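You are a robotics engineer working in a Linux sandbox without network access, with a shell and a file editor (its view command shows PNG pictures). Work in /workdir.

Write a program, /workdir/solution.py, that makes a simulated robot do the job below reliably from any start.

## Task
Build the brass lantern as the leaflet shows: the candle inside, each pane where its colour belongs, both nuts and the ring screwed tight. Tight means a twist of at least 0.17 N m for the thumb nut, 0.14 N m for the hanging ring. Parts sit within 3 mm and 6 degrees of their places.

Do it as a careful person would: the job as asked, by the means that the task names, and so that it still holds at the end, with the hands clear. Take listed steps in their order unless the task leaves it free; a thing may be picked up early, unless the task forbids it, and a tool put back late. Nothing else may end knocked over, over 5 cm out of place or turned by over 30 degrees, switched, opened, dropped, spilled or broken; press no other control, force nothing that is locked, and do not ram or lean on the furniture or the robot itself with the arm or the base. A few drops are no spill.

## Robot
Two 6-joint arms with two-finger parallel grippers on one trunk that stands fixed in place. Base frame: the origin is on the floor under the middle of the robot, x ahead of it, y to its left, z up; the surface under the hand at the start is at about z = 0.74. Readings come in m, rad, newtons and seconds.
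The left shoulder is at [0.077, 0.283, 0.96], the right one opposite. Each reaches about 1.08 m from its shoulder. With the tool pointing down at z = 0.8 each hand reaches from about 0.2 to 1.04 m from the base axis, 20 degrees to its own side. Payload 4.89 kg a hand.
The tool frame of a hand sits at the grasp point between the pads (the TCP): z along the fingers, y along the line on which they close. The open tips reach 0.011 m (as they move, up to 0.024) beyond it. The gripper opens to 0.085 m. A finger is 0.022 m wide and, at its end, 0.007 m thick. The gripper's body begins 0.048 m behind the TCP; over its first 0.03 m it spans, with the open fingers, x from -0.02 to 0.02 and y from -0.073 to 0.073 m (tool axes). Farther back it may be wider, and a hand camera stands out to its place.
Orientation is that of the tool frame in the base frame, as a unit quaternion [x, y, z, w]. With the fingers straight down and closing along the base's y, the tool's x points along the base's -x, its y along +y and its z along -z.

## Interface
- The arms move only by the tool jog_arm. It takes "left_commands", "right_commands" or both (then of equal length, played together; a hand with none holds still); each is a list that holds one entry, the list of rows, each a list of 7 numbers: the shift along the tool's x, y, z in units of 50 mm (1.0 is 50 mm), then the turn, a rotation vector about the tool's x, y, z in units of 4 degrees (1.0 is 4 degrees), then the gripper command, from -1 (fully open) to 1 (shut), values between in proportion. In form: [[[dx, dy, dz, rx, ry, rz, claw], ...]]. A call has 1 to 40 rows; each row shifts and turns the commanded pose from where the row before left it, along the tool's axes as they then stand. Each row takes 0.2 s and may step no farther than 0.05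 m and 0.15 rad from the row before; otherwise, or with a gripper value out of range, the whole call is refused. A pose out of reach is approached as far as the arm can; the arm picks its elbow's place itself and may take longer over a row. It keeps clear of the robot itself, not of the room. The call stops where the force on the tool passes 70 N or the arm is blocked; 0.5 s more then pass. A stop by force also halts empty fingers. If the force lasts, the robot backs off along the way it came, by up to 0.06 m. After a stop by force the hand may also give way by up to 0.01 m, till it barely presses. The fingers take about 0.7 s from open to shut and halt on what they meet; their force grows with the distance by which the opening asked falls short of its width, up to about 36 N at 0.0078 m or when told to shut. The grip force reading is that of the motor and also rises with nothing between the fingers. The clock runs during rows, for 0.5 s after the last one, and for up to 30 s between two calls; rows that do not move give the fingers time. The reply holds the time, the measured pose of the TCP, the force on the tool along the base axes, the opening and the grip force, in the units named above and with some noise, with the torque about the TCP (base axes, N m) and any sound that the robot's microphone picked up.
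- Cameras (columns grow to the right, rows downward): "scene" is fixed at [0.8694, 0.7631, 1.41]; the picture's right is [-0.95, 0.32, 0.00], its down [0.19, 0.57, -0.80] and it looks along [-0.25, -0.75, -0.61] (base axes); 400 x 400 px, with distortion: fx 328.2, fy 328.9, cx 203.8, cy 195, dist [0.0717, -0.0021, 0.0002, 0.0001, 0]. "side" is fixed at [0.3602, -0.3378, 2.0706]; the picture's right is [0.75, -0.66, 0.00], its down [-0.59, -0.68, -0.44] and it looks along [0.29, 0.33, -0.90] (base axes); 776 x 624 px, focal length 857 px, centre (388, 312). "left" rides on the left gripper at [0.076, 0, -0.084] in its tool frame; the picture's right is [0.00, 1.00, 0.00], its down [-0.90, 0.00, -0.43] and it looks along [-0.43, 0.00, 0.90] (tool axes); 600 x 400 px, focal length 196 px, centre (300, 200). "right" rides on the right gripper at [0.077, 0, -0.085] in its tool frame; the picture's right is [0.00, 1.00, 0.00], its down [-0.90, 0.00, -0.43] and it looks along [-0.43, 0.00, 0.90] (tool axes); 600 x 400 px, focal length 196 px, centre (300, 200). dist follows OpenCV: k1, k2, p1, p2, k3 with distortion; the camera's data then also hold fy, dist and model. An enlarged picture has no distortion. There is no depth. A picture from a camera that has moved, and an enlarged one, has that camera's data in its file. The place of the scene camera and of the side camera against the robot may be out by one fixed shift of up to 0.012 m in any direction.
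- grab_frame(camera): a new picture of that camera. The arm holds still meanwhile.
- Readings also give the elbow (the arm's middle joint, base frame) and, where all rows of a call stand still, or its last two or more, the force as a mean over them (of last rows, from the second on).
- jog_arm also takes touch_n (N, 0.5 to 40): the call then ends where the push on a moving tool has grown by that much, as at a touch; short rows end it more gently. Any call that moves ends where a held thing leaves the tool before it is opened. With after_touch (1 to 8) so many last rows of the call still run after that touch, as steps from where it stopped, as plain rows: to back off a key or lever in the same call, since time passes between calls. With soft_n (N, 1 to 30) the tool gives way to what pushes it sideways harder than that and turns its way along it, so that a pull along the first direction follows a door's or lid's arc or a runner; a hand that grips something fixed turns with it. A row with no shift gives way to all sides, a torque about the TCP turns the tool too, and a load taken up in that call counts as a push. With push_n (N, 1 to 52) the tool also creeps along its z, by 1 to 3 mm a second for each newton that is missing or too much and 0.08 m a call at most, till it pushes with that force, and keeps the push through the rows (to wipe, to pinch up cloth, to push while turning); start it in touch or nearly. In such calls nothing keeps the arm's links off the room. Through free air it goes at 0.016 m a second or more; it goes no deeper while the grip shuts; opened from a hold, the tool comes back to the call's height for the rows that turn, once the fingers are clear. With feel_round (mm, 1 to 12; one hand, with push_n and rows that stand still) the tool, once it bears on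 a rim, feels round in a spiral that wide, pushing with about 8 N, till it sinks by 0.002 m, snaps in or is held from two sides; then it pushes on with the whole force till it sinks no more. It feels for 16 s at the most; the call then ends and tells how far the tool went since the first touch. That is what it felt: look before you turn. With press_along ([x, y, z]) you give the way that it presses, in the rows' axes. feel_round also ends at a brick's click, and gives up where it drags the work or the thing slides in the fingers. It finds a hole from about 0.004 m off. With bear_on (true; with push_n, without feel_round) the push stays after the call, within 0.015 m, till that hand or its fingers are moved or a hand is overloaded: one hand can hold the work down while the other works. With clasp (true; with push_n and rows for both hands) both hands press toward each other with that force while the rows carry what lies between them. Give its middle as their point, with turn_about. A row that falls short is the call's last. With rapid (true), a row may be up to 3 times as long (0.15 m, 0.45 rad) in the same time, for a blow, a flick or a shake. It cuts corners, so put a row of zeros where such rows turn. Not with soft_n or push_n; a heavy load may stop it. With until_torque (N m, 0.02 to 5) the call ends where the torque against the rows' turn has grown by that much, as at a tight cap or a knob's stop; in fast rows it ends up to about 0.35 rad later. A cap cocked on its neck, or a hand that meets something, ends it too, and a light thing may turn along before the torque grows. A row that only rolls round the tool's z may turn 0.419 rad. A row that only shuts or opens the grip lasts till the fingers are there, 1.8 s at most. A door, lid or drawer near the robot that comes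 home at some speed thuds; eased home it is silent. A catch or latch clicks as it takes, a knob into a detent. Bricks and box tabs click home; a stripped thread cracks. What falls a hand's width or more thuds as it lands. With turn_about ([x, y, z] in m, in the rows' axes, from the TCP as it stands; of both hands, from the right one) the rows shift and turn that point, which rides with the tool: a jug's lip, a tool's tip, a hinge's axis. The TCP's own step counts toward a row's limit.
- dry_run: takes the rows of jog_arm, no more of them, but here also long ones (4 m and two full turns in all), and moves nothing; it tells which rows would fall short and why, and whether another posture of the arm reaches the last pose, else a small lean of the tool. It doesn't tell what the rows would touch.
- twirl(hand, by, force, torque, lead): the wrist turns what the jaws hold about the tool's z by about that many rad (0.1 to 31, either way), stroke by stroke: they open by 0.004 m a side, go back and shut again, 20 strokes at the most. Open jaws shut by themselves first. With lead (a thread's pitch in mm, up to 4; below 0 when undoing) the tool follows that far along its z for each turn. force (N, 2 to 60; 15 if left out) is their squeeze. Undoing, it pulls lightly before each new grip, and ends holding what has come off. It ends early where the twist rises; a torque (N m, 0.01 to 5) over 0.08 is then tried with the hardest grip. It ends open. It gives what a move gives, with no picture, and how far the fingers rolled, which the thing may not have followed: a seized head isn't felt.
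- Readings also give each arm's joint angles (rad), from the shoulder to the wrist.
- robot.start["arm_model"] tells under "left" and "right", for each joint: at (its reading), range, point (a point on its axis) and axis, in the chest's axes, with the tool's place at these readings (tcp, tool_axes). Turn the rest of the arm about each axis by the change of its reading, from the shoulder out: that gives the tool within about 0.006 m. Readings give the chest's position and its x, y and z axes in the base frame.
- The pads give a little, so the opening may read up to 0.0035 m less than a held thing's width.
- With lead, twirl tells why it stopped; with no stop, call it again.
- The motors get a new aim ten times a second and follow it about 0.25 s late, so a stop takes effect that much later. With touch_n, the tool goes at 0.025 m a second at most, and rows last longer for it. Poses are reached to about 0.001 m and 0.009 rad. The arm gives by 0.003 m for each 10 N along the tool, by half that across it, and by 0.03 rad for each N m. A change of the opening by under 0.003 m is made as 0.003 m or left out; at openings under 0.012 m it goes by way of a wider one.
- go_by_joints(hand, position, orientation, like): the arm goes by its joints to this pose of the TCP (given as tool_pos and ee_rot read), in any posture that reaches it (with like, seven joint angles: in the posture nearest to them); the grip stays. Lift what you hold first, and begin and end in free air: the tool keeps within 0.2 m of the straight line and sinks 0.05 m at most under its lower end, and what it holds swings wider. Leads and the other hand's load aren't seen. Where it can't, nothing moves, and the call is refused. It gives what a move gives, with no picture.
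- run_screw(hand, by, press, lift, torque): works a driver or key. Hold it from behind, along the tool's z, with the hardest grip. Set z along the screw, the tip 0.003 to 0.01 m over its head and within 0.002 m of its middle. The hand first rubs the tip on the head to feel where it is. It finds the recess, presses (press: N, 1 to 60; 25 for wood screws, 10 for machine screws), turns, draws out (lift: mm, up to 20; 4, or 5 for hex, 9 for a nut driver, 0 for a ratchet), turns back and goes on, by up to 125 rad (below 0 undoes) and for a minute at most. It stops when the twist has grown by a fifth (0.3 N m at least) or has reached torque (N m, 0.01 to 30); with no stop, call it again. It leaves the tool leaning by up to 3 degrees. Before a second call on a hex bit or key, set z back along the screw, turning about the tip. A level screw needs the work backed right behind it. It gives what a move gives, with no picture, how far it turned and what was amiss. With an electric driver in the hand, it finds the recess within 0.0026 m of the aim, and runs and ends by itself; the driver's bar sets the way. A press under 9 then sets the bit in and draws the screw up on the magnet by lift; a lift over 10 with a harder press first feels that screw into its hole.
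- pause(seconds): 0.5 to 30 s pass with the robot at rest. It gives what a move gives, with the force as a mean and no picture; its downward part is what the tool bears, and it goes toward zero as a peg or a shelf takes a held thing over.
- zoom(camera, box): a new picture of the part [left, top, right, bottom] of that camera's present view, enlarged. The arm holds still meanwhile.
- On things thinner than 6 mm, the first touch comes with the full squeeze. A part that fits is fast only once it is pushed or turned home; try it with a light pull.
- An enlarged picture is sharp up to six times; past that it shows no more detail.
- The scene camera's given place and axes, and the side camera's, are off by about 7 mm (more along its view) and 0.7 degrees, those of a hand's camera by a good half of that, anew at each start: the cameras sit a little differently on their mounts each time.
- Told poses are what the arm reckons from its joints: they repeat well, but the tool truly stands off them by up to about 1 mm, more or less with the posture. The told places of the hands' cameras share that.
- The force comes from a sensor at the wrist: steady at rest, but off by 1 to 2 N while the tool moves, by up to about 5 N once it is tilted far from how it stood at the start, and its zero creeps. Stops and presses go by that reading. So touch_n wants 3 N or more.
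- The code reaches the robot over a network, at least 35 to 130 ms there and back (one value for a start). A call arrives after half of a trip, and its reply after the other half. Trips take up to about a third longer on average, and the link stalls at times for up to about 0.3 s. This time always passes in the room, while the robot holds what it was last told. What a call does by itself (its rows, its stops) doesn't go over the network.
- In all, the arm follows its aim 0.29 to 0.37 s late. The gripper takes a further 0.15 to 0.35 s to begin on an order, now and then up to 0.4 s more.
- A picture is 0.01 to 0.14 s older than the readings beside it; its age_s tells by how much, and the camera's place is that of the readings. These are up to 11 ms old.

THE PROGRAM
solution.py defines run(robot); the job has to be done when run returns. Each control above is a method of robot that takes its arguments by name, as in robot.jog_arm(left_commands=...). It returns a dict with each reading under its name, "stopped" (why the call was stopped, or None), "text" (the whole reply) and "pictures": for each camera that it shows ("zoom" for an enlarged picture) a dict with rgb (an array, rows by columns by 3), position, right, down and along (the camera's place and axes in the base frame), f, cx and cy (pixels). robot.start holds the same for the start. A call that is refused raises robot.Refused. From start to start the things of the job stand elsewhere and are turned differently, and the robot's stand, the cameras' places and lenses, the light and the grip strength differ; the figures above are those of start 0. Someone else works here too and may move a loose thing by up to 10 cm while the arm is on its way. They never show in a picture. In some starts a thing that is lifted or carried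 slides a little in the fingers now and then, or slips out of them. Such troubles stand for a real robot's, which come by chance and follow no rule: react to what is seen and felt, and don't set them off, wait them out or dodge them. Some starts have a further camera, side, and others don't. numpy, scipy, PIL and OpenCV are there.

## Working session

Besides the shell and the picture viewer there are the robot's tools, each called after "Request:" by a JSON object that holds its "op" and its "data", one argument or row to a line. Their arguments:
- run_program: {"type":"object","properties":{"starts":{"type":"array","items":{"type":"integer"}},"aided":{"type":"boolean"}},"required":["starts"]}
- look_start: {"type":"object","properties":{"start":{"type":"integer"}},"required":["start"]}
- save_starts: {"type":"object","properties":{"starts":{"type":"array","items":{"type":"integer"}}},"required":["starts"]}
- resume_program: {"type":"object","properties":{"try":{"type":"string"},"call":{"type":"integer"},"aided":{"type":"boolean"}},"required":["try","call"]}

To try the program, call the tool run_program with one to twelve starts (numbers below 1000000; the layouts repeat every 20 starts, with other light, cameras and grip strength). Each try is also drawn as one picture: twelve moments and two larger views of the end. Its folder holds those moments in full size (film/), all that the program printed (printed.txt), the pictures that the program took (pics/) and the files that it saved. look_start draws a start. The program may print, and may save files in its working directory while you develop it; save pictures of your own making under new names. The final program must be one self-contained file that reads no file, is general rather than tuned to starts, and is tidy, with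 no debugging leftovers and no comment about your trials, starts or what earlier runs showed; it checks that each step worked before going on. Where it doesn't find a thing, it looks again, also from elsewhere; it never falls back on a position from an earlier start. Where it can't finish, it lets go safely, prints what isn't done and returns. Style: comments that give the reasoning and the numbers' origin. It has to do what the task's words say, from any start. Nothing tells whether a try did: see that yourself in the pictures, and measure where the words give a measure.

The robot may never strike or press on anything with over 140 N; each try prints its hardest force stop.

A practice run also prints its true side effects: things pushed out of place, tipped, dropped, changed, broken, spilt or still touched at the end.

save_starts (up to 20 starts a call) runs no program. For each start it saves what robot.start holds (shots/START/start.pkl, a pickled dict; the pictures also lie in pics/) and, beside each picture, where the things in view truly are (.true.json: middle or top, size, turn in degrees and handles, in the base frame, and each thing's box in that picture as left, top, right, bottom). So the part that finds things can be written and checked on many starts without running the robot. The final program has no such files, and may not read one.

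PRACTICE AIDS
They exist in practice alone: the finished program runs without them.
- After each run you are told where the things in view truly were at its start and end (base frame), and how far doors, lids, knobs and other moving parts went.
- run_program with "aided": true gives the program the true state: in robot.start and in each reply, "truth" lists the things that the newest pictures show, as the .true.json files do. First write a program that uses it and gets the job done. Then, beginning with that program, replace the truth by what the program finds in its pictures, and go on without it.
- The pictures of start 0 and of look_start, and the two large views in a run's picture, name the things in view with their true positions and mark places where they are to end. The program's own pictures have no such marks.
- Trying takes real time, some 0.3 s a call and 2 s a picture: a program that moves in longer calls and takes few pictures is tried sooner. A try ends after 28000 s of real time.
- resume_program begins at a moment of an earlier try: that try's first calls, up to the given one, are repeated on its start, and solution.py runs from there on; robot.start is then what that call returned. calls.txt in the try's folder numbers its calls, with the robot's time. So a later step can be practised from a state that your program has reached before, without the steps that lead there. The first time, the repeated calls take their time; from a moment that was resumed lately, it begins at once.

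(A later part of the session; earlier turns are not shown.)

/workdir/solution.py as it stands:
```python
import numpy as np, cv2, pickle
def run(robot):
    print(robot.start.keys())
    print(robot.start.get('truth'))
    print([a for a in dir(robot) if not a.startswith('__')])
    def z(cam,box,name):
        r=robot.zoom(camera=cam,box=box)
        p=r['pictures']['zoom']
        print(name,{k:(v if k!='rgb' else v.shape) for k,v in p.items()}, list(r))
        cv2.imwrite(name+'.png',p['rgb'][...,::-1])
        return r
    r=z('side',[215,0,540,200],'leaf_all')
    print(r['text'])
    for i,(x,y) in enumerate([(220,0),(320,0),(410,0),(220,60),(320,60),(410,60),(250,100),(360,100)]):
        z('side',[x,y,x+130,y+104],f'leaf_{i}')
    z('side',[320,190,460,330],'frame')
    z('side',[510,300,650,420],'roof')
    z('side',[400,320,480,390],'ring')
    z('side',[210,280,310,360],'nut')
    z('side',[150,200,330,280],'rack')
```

View /workdir/v/a.png

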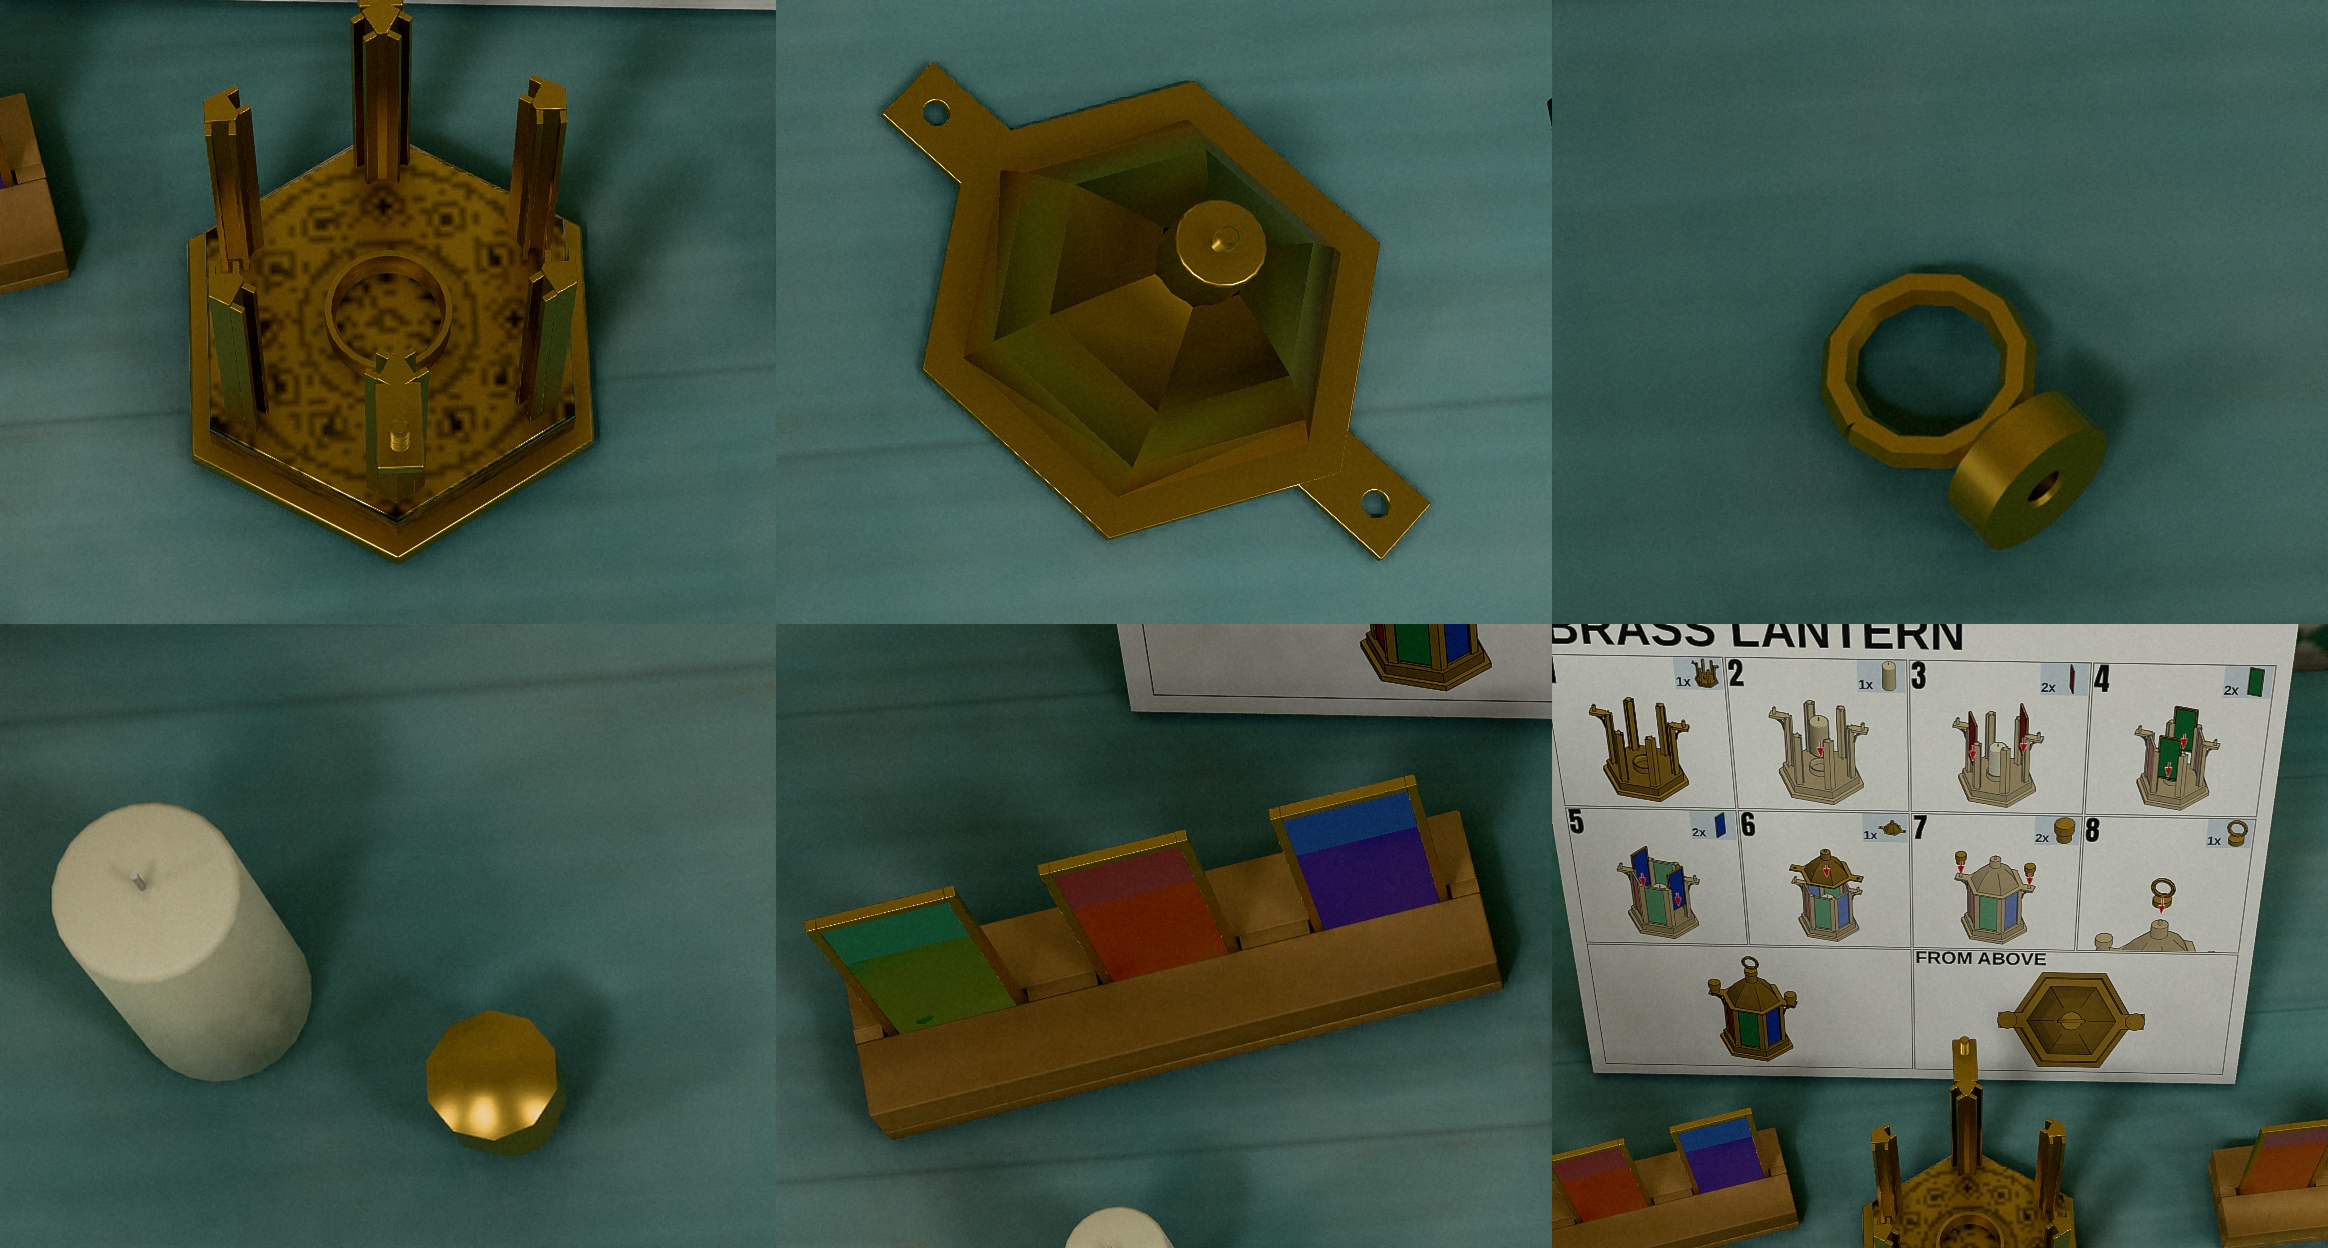

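View /workdir/runs/003_start18/film.png

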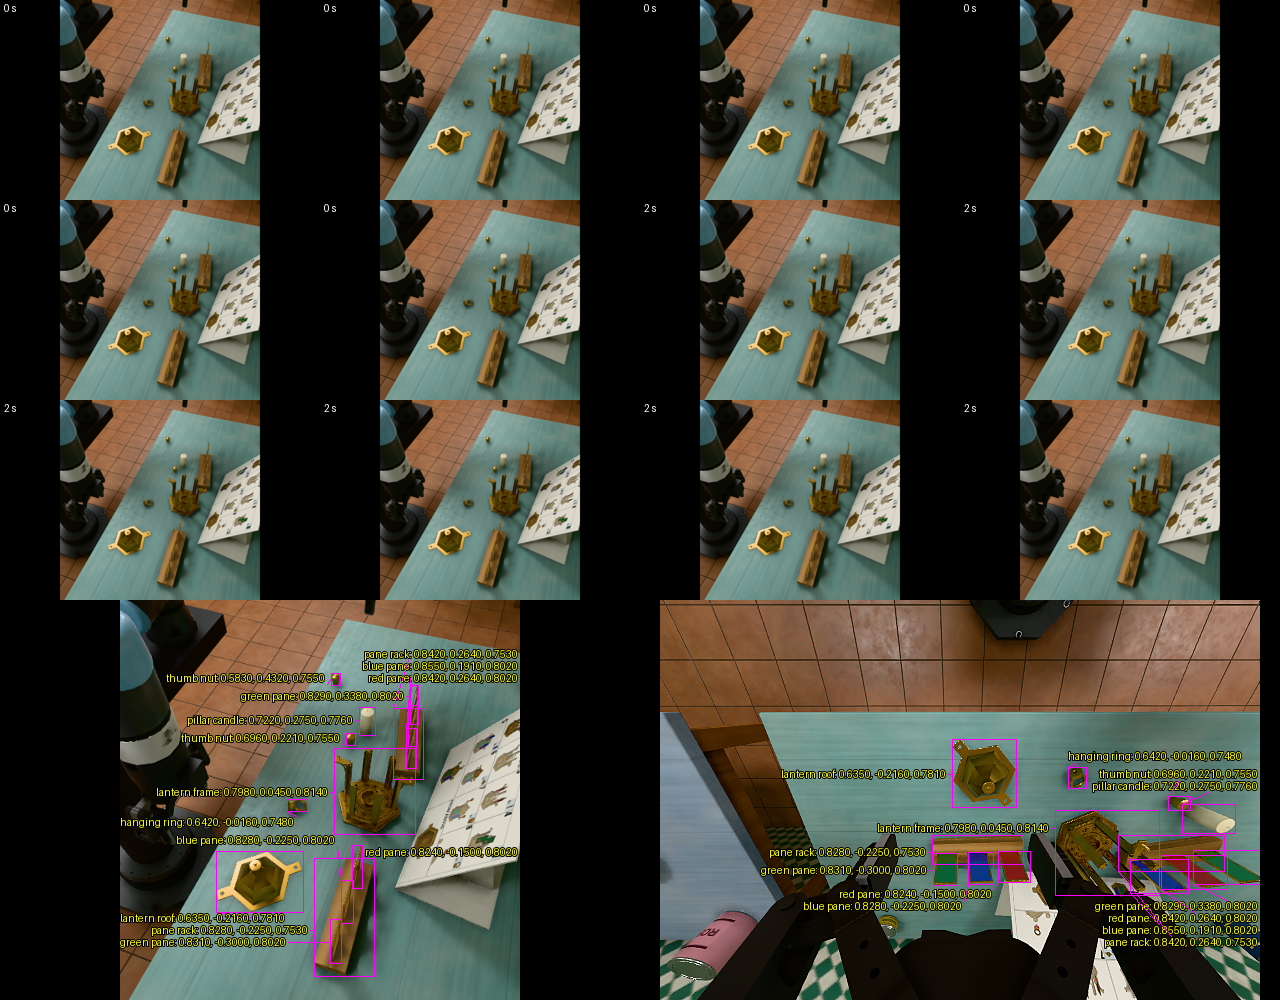

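```bash
cd /workdir; mkdir -p src; cat > src/x_base.py <<'E'
import numpy as np, cv2, pickle, time, json
from scipy.spatial.transform import Rotation as Rot
np.set_printoptions(precision=4, suppress=True, linewidth=200)
def Rz(a): return Rot.from_euler('z',a).as_matrix()
DOWN=np.diag([-1.,1,-1])
def down(yaw,tilt=0.): return Rz(yaw)@DOWN@Rot.from_euler('y',tilt).as_matrix()
class Arm:
    def __init__(s,robot,side):
        s.robot=robot; s.side=side; s.claw=-1; s.take(robot.start)
    def take(s,r):
        s.r=r
        k=s.side
        if k+'_tool_pos' in r:
            s.p=np.array(r[k+'_tool_pos']); s.R=Rot.from_quat(r[k+'_ee_rot']).as_matrix()
            s.F=np.array(r[k+'_contact_force']); s.T=np.array(r[k+'_torque']); s.w=r[k+'_gripper_width']; s.ff=r[k+'_finger_force']; s.q=np.array(r[k+'_joint angles'])
        return r
    def jog(s,rows,**kw):
        t=time.time()
        r=s.take(s.robot.jog_arm(**{s.side+'_commands':[[list(map(float,x)) for x in rows]]},**kw))
        s.show('jog',r,time.time()-t)
        return r
    def show(s,tag,r,dt=0):
        yaw=np.degrees(np.arctan2(-s.R[1,0],-s.R[0,0])); tilt=np.degrees(np.arccos(np.clip(-s.R[2,2],-1,1)))
        print(f"{tag} {s.side[0]} t={r.get('time')} p={s.p} yaw={yaw:.2f} tilt={tilt:.2f} F={s.F} T={s.T} w={s.w} ff={s.ff} q7={s.q[-1]} stop={r['stopped']} pics={list(r.get('pictures',{}))} rt={dt:.1f}")
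    def rows(s,p,R,step=0.045,turn=0.14,p0=None,R0=None):
        p0=s.p if p0 is None else p0; R0=s.R if R0 is None else R0
        p=np.array(p,float)
        rv=Rot.from_matrix(R0.T@R).as_rotvec()
        n=int(max(1,np.ceil(np.linalg.norm(p-p0)/step),np.ceil(np.linalg.norm(rv)/turn)))
        out=[]
        for i in range(n):
            Ri=R0@Rot.from_rotvec(rv*i/n).as_matrix()
            out.append([*(Ri.T@(p-p0)/n/0.05),*(np.degrees(rv/n)/4),s.claw])
        return out
    def go(s,p,R=None,step=0.045,turn=0.14,**kw):
        R=s.R if R is None else R
        rows=s.rows(p,R,step,turn)
        for i in range(0,len(rows),40):
            r=s.jog(rows[i:i+40],**kw)
            if r['stopped']: break
        print('   err mm',(s.p-p)*1000,'deg',np.degrees(Rot.from_matrix(R.T@s.R).as_rotvec()))
        return r
    def grip(s,width,n=1):
        s.claw=float(np.clip(1-2*width/0.085,-1,1))
        return s.jog([[0,0,0,0,0,0,s.claw]]*n)
    def cam(s):
        return s.p+s.R@np.array([0.076,0,-0.084]), s.R@np.array([[0,1,0],[-.903,0,-.43],[-.43,0,.903]]).T
    def look(s,pt,size,name=None):
        c,Rc=s.cam(); v=Rc.T@(np.array(pt)-c); u=196*v[:2]/v[2]+[300,200]
        h=max(196*size/2/v[2],33.4); w=h*1.5
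        h=min(h,200);w=min(w,300)
        u=np.clip(u,[w,h],[600-w,400-h])
        t=time.time()
        r=s.robot.zoom(camera=s.side,box=[int(round(x)) for x in (u[0]-w,u[1]-h,u[0]+w,u[1]+h)])
        p=r['pictures']['zoom']; print('zoom',name,p['f'],p['rgb'].shape,'rt',round(time.time()-t,1))
        save(p,name,s)
        return p
def save(p,name,arm=None):
    if name:
        q=dict(p)
        if arm: q['tool_p']=arm.p; q['tool_R']=arm.R; q['width']=arm.w; q['q']=arm.q
        pickle.dump(q,open(name+'.pkl','wb')); cv2.imwrite(name+'.png',p['rgb'][...,::-1])
def zoom_fixed(robot,cam,pt,size,name):
    c=robot.start['pictures'][cam]; Rc=np.array([c['right'],c['down'],c['along']]); v=Rc@(np.array(pt)-c['position'])
    u=c['f']*v[:2]/v[2]+[c['cx'],c['cy']]; h=c['f']*size/2/v[2]; H,W=c['rgb'].shape[:2]; w=h*W/H
    u=np.clip(u,[w,h],[W-w,H-h])
    r=robot.zoom(camera=cam,box=[int(round(x)) for x in (u[0]-w,u[1]-h,u[0]+w,u[1]+h)]); save(r['pictures']['zoom'],name)
def things(r,name): return [t for t in r['truth'] if t['name']==name]
E
cat > src/x1.py <<'E'
def run(robot):
    L=Arm(robot,'left'); R=Arm(robot,'right')
    fr=things(robot.start,'lantern frame')[0]; c=np.array(fr['centre']); c[2]=0.82
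    r=R.go([0.5,-0.4,1.1],DOWN)
    print(r['text']); print(list(r))
    i=0
    for yaw,h,back,tilt in [(0,0.97,0.03,0),(60,0.97,0.03,0),(120,0.97,0.03,0),(0,0.97,-0.07,-25),(-60,0.97,0.03,0),(-120,0.97,0.03,0),(-30,0.93,0.12,20),(20,0.93,0.12,20)]:
        a=np.radians(yaw)
        L.go([L.p[0],L.p[1],max(L.p[2],1.0)])
        if abs(yaw)==120: L.go(L.p,down(a*0.5))
        L.go([c[0]-back*np.cos(a),c[1]-back*np.sin(a),h],down(a,np.radians(-tilt)))
        r=robot.grab_frame(camera='left'); save(r['pictures']['left'],f'f{i}_full',L)
        if i==0: print(r['text'],list(r))
        L.look(c,0.2,f'f{i}')
        L.look(c+[0,0,0.04],0.12,f'f{i}z')
        i+=1
    L.go([0.55,0.1,1.0],down(0))
    zoom_fixed(robot,'scene',L.p+[0,0,0.06],0.3,'g0')
    zoom_fixed(robot,'side',L.p+[0,0,0.06],0.3,'g1')
    L.go([0.55,0.1,1.0],down(np.pi/2))
    zoom_fixed(robot,'scene',L.p+[0,0,0.06],0.3,'g2')
    for w in (0.06,0.034,0.02,0.0):
        r=L.grip(w)
        r=robot.grab_frame(camera='left'); save(r['pictures']['left'],f'w{w}',L)
    zoom_fixed(robot,'scene',L.p+[0,0,0.06],0.3,'g3')
E
cat src/x_base.py src/x1.py > solution.py
```

```text
(no output)
```

Request:
{"op": "run_program", "data": {
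  "starts": [10],
  "aided": true
}}

```text
start 10: the program ran to its end; ended at 46 s after 57 calls; force stops 0; side effects: none; picture: runs/004_start10/film.png
truly, at the start (base frame, m): lantern frame middle [0.798, 0.062, 0.814], turned 8.0 degrees; green pane middle [0.733, 0.351, 0.802], turned -82.0 degrees; red pane middle [0.744, 0.277, 0.802], turned -82.0 degrees; blue pane middle [0.754, 0.203, 0.802], turned -82.0 degrees; red pane middle [0.86, -0.124, 0.802], turned -101.0 degrees; blue pane middle [0.845, -0.197, 0.802], turned -101.0 degrees; green pane middle [0.831, -0.271, 0.802], turned -101.0 degrees; pillar candle middle [0.601, -0.019, 0.776], turned -1.0 degrees; lantern roof middle [0.613, -0.334, 0.781], turned 97.0 degrees; thumb nut middle [0.66, -0.08, 0.755], turned 164.0 degrees; thumb nut middle [0.56, 0.135, 0.755], turned 137.0 degrees; hanging ring middle [0.734, -0.081, 0.748], turned -157.0 degrees; pane rack middle [0.744, 0.277, 0.753], turned -82.0 degrees; pane rack middle [0.845, -0.197, 0.753], turned -101.0 degrees
truly, at the end (base frame, m): lantern frame middle [0.798, 0.062, 0.814], turned 8.0 degrees; green pane middle [0.733, 0.351, 0.802], turned -82.0 degrees; red pane middle [0.744, 0.277, 0.802], turned -82.0 degrees; blue pane middle [0.754, 0.203, 0.802], turned -82.0 degrees; red pane middle [0.86, -0.124, 0.802], turned -101.0 degrees; blue pane middle [0.845, -0.197, 0.802], turned -101.0 degrees; green pane middle [0.831, -0.271, 0.802], turned -101.0 degrees; pillar candle middle [0.601, -0.019, 0.776], turned -1.0 degrees; lantern roof middle [0.613, -0.334, 0.781], turned 97.0 degrees; thumb nut middle [0.66, -0.08, 0.755], turned 164.0 degrees; thumb nut middle [0.56, 0.135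, 0.755], turned 137.0 degrees; hanging ring middle [0.734, -0.081, 0.748], turned -157.0 degrees; pane rack middle [0.744, 0.277, 0.753], turned -82.0 degrees
0.3 0.4 0.1] deg [ 0.     -0.0001 -0.0574]
jog l t=23.5 p=[0.785  0.0879 1.0003] yaw=-60.10 tilt=0.11 F=[ 0.1 -0.2 -0.1] T=[0.02 0.01 0.  ] w=0.0851 ff=0.1 q7=-0.787 stop=None pics=[] rt=1.1
   err mm [-0.1  0.   0.2] deg [0.0573 0.0992 0.1006]
jog l t=25.8 p=[0.8125 0.0883 0.9691] yaw=-120.00 tilt=0.11 F=[-0.2 -0.2  0.2] T=[ 0.02 -0.06  0.02] w=0.0851 ff=0.0 q7=-1.843 stop=None pics=[] rt=2.9
   err mm [-0.5     0.3192 -0.9   ] deg [-0.0992 -0.0573 -0.0015]
zoom f5 511.2 (400, 600, 3) rt 0.9
zoom f5z 730.3 (400, 600, 3) rt 0.9
jog l t=27.1 p=[0.8125 0.0885 1.0002] yaw=-119.90 tilt=0.11 F=[0.  0.4 0.2] T=[-0.06 -0.01  0.  ] w=0.0851 ff=0.0 q7=-1.841 stop=None pics=[] rt=1.1
   err mm [0.  0.2 0.2] deg [ 0.      0.0001 -0.0992]
jog l t=30.2 p=[0.694  0.1222 0.9313] yaw=-29.98 tilt=19.80 F=[ 1.4 -1.3  0.5] T=[0.18 0.18 0.  ] w=0.0851 ff=0.1 q7=-0.297 stop=None pics=[] rt=4.1
   err mm [-0.077  0.2    1.3  ] deg [ 0.055   0.2019 -0.0195]
zoom f6 544.3 (400, 600, 3) rt 1.2
zoom f6z 808.1 (400, 600, 3) rt 1.0
jog l t=31.7 p=[0.6941 0.1222 1.    ] yaw=-29.95 tilt=19.72 F=[ 0.2 -2.3 -0.3] T=[ 0.3  -0.02  0.07] w=0.0851 ff=0.0 q7=-0.298 stop=None pics=[] rt=1.5
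   err mm [0.1 0.  0. ] deg [ 0.1382  0.0798 -0.0242]
jog l t=33.8 p=[0.6855 0.0206 0.9292] yaw=19.77 tilt=20.33 F=[ 1.  -0.9  0.4] T=[0.09 0.13 0.05] w=0.0851 ff=0.0 q7=0.784 stop=None pics=[] rt=2.3
   err mm [ 0.2631 -0.3576 -0.8   ] deg [ 0.1156 -0.3331  0.213 ]
zoom f7 540.6 (400, 600, 3) rt 1.0
zoom f7z 808.1 (400, 600, 3) rt 0.9
jog l t=35.7 p=[0.5498 0.1001 1.0011] yaw=0.23 tilt=0.36 F=[ 0.2 -0.5 -0.6] T=[ 0.09  0.01 -0.02] w=0.0851 ff=0.0 q7=0.349 stop=None pics=[] rt=2.1
   err mm [-0.2  0.1  1.1] deg [ 0.3438 -0.1146 -0.2292]
jog l t=39.1 p=[0.5502 0.0999 0.9997] yaw=89.84 tilt=0.51 F=[ 0.2 -0.3 -0.2] T=[0.03 0.   0.03] w=0.0851 ff=0.0 q7=1.916 stop=None pics=[] rt=4.0
   err mm [ 0.2 -0.1 -0.3] deg [-0.4862 -0.1621  0.1621]
jog l t=40.8 p=[0.5502 0.1    0.9997] yaw=89.84 tilt=0.51 F=[ 0.1 -0.2  0.2] T=[ 0.02 -0.01  0.02] w=0.0604 ff=0.2 q7=1.915 stop=None pics=[] rt=1.7
jog l t=42.4 p=[0.5502 0.1    0.9998] yaw=89.68 tilt=0.51 F=[0.2 0.  0.3] T=[0.   0.01 0.02] w=0.0344 ff=0.0 q7=1.915 stop=None pics=[] rt=1.6
jog l t=43.8 p=[0.5502 0.1    0.9998] yaw=89.84 tilt=0.51 F=[0.2 0.  0.3] T=[0.   0.   0.02] w=0.0203 ff=0.2 q7=1.915 stop=None pics=[] rt=1.3
jog l t=45.3 p=[0.5502 0.1    0.9998] yaw=89.84 tilt=0.51 F=[-0.1 -0.2  0.4] T=[ 0.03 -0.03  0.03] w=0.0 ff=19.7 q7=1.915 stop=None pics=[] rt=1.5
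```

```bash
cd /workdir; cat runs/004*/printed.txt | cut -c1-260
```

```text
jog r t=1.3 p=[ 0.4995 -0.4002  1.0995] yaw=-0.00 tilt=0.32 F=[ 0.4 -0.2  1.1] T=[0.04 0.08 0.03] w=0.0851 ff=0.1 q7=-0.267 stop=None pics=[] rt=1.8
   err mm [-0.5 -0.2 -0.5] deg [-0.2292 -0.2292  0.    ]
time: 1.3
left_tool_pos: [0.6233, 0.2471, 1.0774]
left_ee_rot: [0.0, 1.0, 0.0, -0.001]
left_contact_force: [0.3, 0.2, -0.2]
left_torque: [-0.03, 0.04, 0.01]
left_gripper_width: 0.0851
left_finger_force: 0.0
left_joint angles: [0.068, 0.204, 0.0, 1.511, 1.714, 1.571, 0.068]
left_elbow: [0.146, 0.4069, 1.3759]
right_tool_pos: [0.4995, -0.4002, 1.0995]
right_ee_rot: [0.0, 1.0, 0.002, 0.002]
right_contact_force: [0.4, -0.2, 1.1]
right_torque: [0.04, 0.08, 0.03]
right_gripper_width: 0.0851
right_finger_force: 0.1
right_joint angles: [-0.267, -0.171, 0.0, 1.838, 1.669, 1.566, -0.267]
right_elbow: [-0.0081, -0.394, 1.3789]
right joints allow a turn about the tool's z of: [3.316, -2.793]
chest position: [0.0, -0.0002, 0.9601]
chest axes: [[1.0, -0.0001, 0.0], [0.0001, 1.0, 0.0001], [0.0, -0.0001, 1.0]]
['stopped', 'text', 'time', 'left_tool_pos', 'left_ee_rot', 'left_contact_force', 'left_torque', 'left_gripper_width', 'left_finger_force', 'left_joint angles', 'left_elbow', 'right_tool_pos', 'right_ee_rot', 'right_contact_force', 'right_torque', 'right_gripp
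jog l t=2.2 p=[0.6232 0.2473 1.0775] yaw=-0.00 tilt=0.11 F=[ 0.1  0.4 -0.2] T=[-0.07  0.03  0.01] w=0.0851 ff=0.0 q7=0.068 stop=None pics=[] rt=1.1
   err mm [-0.1 -0.1  0.1] deg [0. 0. 0.]
jog l t=4.2 p=[0.7678 0.0612 0.9698] yaw=0.00 tilt=0.32 F=[-1.   0.5 -0.3] T=[-0.08 -0.14  0.  ] w=0.0851 ff=0.0 q7=0.3 stop=None pics=[] rt=2.2
   err mm [-0.2 -0.8 -0.2] deg [-0.2292  0.2292  0.    ]
taken ['stopped', 'text', 'taken', 'truth', 'pictures']
zoom f0 513.4 (400, 600, 3) rt 1.1
zoom f0z 732.5 (400, 600, 3) rt 1.0
jog l t=5.5 p=[0.768  0.0619 1.    ] yaw=-0.00 tilt=0.11 F=[ 0.7  0.6 -0.2] T=[-0.09  0.11  0.01] w=0.0851 ff=0.1 q7=0.298 stop=None pics=[] rt=1.1
   err mm [0.2 0.7 0. ] deg [ 0.2292 -0.1146  0.0002]
jog l t=7.8 p=[0.7833 0.0365 0.9704] yaw=60.10 tilt=0.11 F=[-0.3 -0.1  0. ] T=[ 0.   -0.06 -0.01] w=0.0851 ff=0.1 q7=1.372 stop=None pics=[] rt=3.2
   err mm [0.3    0.4808 0.4   ] deg [ 0.0992  0.0573 -0.1006]
zoom f1 513.4 (400, 600, 3) rt 0.9
zoom f1z 732.5 (400, 600, 3) rt 0.7
jog l t=9.1 p=[0.783  0.0366 0.9994] yaw=60.00 tilt=0.11 F=[-0.5 -0.2 -0.7] T=[ 0.05 -0.11 -0.02] w=0.0851 ff=0.0 q7=1.37 stop=None pics=[] rt=1.3
   err mm [-0.3  0.1 -0.6] deg [0.     0.0001 0.0992]
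jog l t=10.0 p=[0.7831 0.0365 1.0004] yaw=60.00 tilt=0.11 F=[ 0.3 -0.2  0. ] T=[ 0.02  0.03 -0.03] w=0.0851 ff=0.1 q7=1.37 stop=None pics=[] rt=1.0
   err mm [ 0.1 -0.1  1. ] deg [ 0.0992  0.0573 -0.0015]
jog l t=12.3 p=[0.8132 0.0364 0.9699] yaw=120.10 tilt=0.11 F=[-0.2  0.1  0.7] T=[-0.04 -0.04  0.01] w=0.0851 ff=0.1 q7=2.409 stop=None pics=[] rt=2.9
   err mm [ 0.2     0.3808 -0.1   ] deg [-0.0573 -0.0993 -0.0978]
zoom f2 513.4 (400, 600, 3) rt 0.8
zoom f2z 732.5 (400, 600, 3) rt 0.8
jog l t=13.6 p=[0.8135 0.0363 0.9993] yaw=120.00 tilt=0.11 F=[ 0.5  1.  -0.1] T=[-0.14  0.05  0.02] w=0.0851 ff=0.0 q7=2.407 stop=None pics=[] rt=1.3
   err mm [ 0.3 -0.1 -0.7] deg [-0.042   0.1565  0.0994]
jog l t=15.7 p=[0.8317 0.046  0.9885] yaw=76.30 tilt=10.79 F=[-0.3  0.5  0.4] T=[-0.04 -0.06  0.04] w=0.0851 ff=0.1 q7=1.566 stop=None pics=[] rt=2.6
   err mm [-36.3 -16.   18.5] deg [ 16.708   -9.6688 -73.6543]
zoom f3 548.1 (400, 600, 3) rt 0.9
zoom f3z 783.8 (400, 600, 3) rt 0.9
jog l t=17.2 p=[0.83   0.0467 0.9993] yaw=76.43 tilt=10.57 F=[ 0.1  0.2 -0.5] T=[-0.02  0.05  0.  ] w=0.0851 ff=0.0 q7=1.567 stop=None pics=[] rt=1.3
   err mm [-1.7  0.7 -0.7] deg [ 0.3312 -0.0294 -0.1379]
jog l t=21.3 p=[0.7848 0.0875 0.9706] yaw=-60.16 tilt=0.11 F=[ 0.2 -0.7  0.1] T=[0.1  0.02 0.02] w=0.0851 ff=0.1 q7=-0.791 stop=None pics=[] rt=4.6
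   err mm [ 1.8    -0.4808  0.6   ] deg [0.0573 0.0993 0.1581]
zoom f4 512.3 (400, 600, 3) rt 0.9
zoom f4z 734.8 (400, 600, 3) rt 0.9
jog l t=22.6 p=[0.7851 0.0879 1.0001] yaw=-60.10 tilt=0.11 F=[ 0.3  0.3 -0.4] T=[-0.05  0.04  0.  ] w=0.0851 ff=0.2 q7=-0.787 stop=None pics=[] rt=1.2
   err mm [0.3 0.4 0.1] deg [ 0.     -0.0001 -0.0574]
jog l t=23.5 p=[0.785  0.0879 1.0003] yaw=-60.10 tilt=0.11 F=[ 0.1 -0.2 -0.1] T=[0.02 0.01 0.  ] w=0.0851 ff=0.1 q7=-0.787 stop=None pics=[] rt=1.1
   err mm [-0.1  0.   0.2] deg [0.0573 0.0992 0.1006]
jog l t=25.8 p=[0.8125 0.0883 0.9691] yaw=-120.00 tilt=0.11 F=[-0.2 -0.2  0.2] T=[ 0.02 -0.06  0.02] w=0.0851 ff=0.0 q7=-1.843 stop=None pics=[] rt=2.9
   err mm [-0.5     0.3192 -0.9   ] deg [-0.0992 -0.0573 -0.0015]
zoom f5 511.2 (400, 600, 3) rt 0.9
zoom f5z 730.3 (400, 600, 3) rt 0.9
jog l t=27.1 p=[0.8125 0.0885 1.0002] yaw=-119.90 tilt=0.11 F=[0.  0.4 0.2] T=[-0.06 -0.01  0.  ] w=0.0851 ff=0.0 q7=-1.841 stop=None pics=[] rt=1.1
   err mm [0.  0.2 0.2] deg [ 0.      0.0001 -0.0992]
jog l t=30.2 p=[0.694  0.1222 0.9313] yaw=-29.98 tilt=19.80 F=[ 1.4 -1.3  0.5] T=[0.18 0.18 0.  ] w=0.0851 ff=0.1 q7=-0.297 stop=None pics=[] rt=4.1
   err mm [-0.077  0.2    1.3  ] deg [ 0.055   0.2019 -0.0195]
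zoom f6 544.3 (400, 600, 3) rt 1.2
zoom f6z 808.1 (400, 600, 3) rt 1.0
jog l t=31.7 p=[0.6941 0.1222 1.    ] yaw=-29.95 tilt=19.72 F=[ 0.2 -2.3 -0.3] T=[ 0.3  -0.02  0.07] w=0.0851 ff=0.0 q7=-0.298 stop=None pics=[] rt=1.5
   err mm [0.1 0.  0. ] deg [ 0.1382  0.0798 -0.0242]
jog l t=33.8 p=[0.6855 0.0206 0.9292] yaw=19.77 tilt=20.33 F=[ 1.  -0.9  0.4] T=[0.09 0.13 0.05] w=0.0851 ff=0.0 q7=0.784 stop=None pics=[] rt=2.3
   err mm [ 0.2631 -0.3576 -0.8   ] deg [ 0.1156 -0.3331  0.213 ]
zoom f7 540.6 (400, 600, 3) rt 1.0
zoom f7z 808.1 (400, 600, 3) rt 0.9
jog l t=35.7 p=[0.5498 0.1001 1.0011] yaw=0.23 tilt=0.36 F=[ 0.2 -0.5 -0.6] T=[ 0.09  0.01 -0.02] w=0.0851 ff=0.0 q7=0.349 stop=None pics=[] rt=2.1
   err mm [-0.2  0.1  1.1] deg [ 0.3438 -0.1146 -0.2292]
jog l t=39.1 p=[0.5502 0.0999 0.9997] yaw=89.84 tilt=0.51 F=[ 0.2 -0.3 -0.2] T=[0.03 0.   0.03] w=0.0851 ff=0.0 q7=1.916 stop=None pics=[] rt=4.0
   err mm [ 0.2 -0.1 -0.3] deg [-0.4862 -0.1621  0.1621]
jog l t=40.8 p=[0.5502 0.1    0.9997] yaw=89.84 tilt=0.51 F=[ 0.1 -0.2  0.2] T=[ 0.02 -0.01  0.02] w=0.0604 ff=0.2 q7=1.915 stop=None pics=[] rt=1.7
jog l t=42.4 p=[0.5502 0.1    0.9998] yaw=89.68 tilt=0.51 F=[0.2 0.  0.3] T=[0.   0.01 0.02] w=0.0344 ff=0.0 q7=1.915 stop=None pics=[] rt=1.6
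jog l t=43.8 p=[0.5502 0.1    0.9998] yaw=89.84 tilt=0.51 F=[0.2 0.  0.3] T=[0.   0.   0.02] w=0.0203 ff=0.2 q7=1.915 stop=None pics=[] rt=1.3
jog l t=45.3 p=[0.5502 0.1    0.9998] yaw=89.84 tilt=0.51 F=[-0.1 -0.2  0.4] T=[ 0.03 -0.03  0.03] w=0.0 ff=19.7 q7=1.915 stop=None pics=[] rt=1.5
```

```bash
cd /workdir; cat > tools/m.py <<'E'
import sys,cv2,numpy as np
# usage: m.py out cols scale files...
out,cols,sc=sys.argv[1],int(sys.argv[2]),float(sys.argv[3])
ims=[]
for f in sys.argv[4:]:
    im=cv2.imread(f)
    if im is None: print('missing',f); continue
    if ims: 
        h,w=ims[0].shape[:2]; k=min(h/im.shape[0],w/im.shape[1]); im=cv2.resize(im,None,fx=k,fy=k,interpolation=cv2.INTER_AREA if k<1 else cv2.INTER_CUBIC); o=np.zeros((h,w,3),np.uint8); im=im[:h,:w]; o[:im.shape[0],:im.shape[1]]=im; im=o
    else: im=cv2.resize(im,None,fx=sc,fy=sc,interpolation=cv2.INTER_AREA if sc<1 else cv2.INTER_CUBIC)
    cv2.putText(im,f.split('/')[-1][:-4],(4,14),0,0.5,(0,255,255),1)
    ims.append(im)
while len(ims)%cols: ims.append(np.zeros_like(ims[0]))
cv2.imwrite(out,np.vstack([np.hstack(ims[i:i+cols]) for i in range(0,len(ims),cols)]))
E
d=runs/004_start10; python3 tools/m.py v/a.png 3 1 $d/f0_full.png $d/f0.png $d/f0z.png $d/f1.png $d/f2.png $d/f4.png $d/f6.png $d/f6z.png $d/f7z.png;  python3 tools/m.py v/b.png 4 1.2 $d/g0.png $d/g1.png $d/g2.png $d/g3.png $d/w0.06.png $d/w0.034.png $d/w0.02.png $d/w0.0.png; sed -n 12,22p $d/calls.txt | cut -c1-200
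```

```text
12 9.1 s jog_arm
13 10.0 s jog_arm
14 12.3 s jog_arm
15 12.4 s grab_frame
16 12.5 s zoom
17 12.7 s zoom
18 13.6 s jog_arm
19 15.7 s jog_arm
20 15.8 s grab_frame
21 15.9 s zoom
22 16.1 s zoom
```

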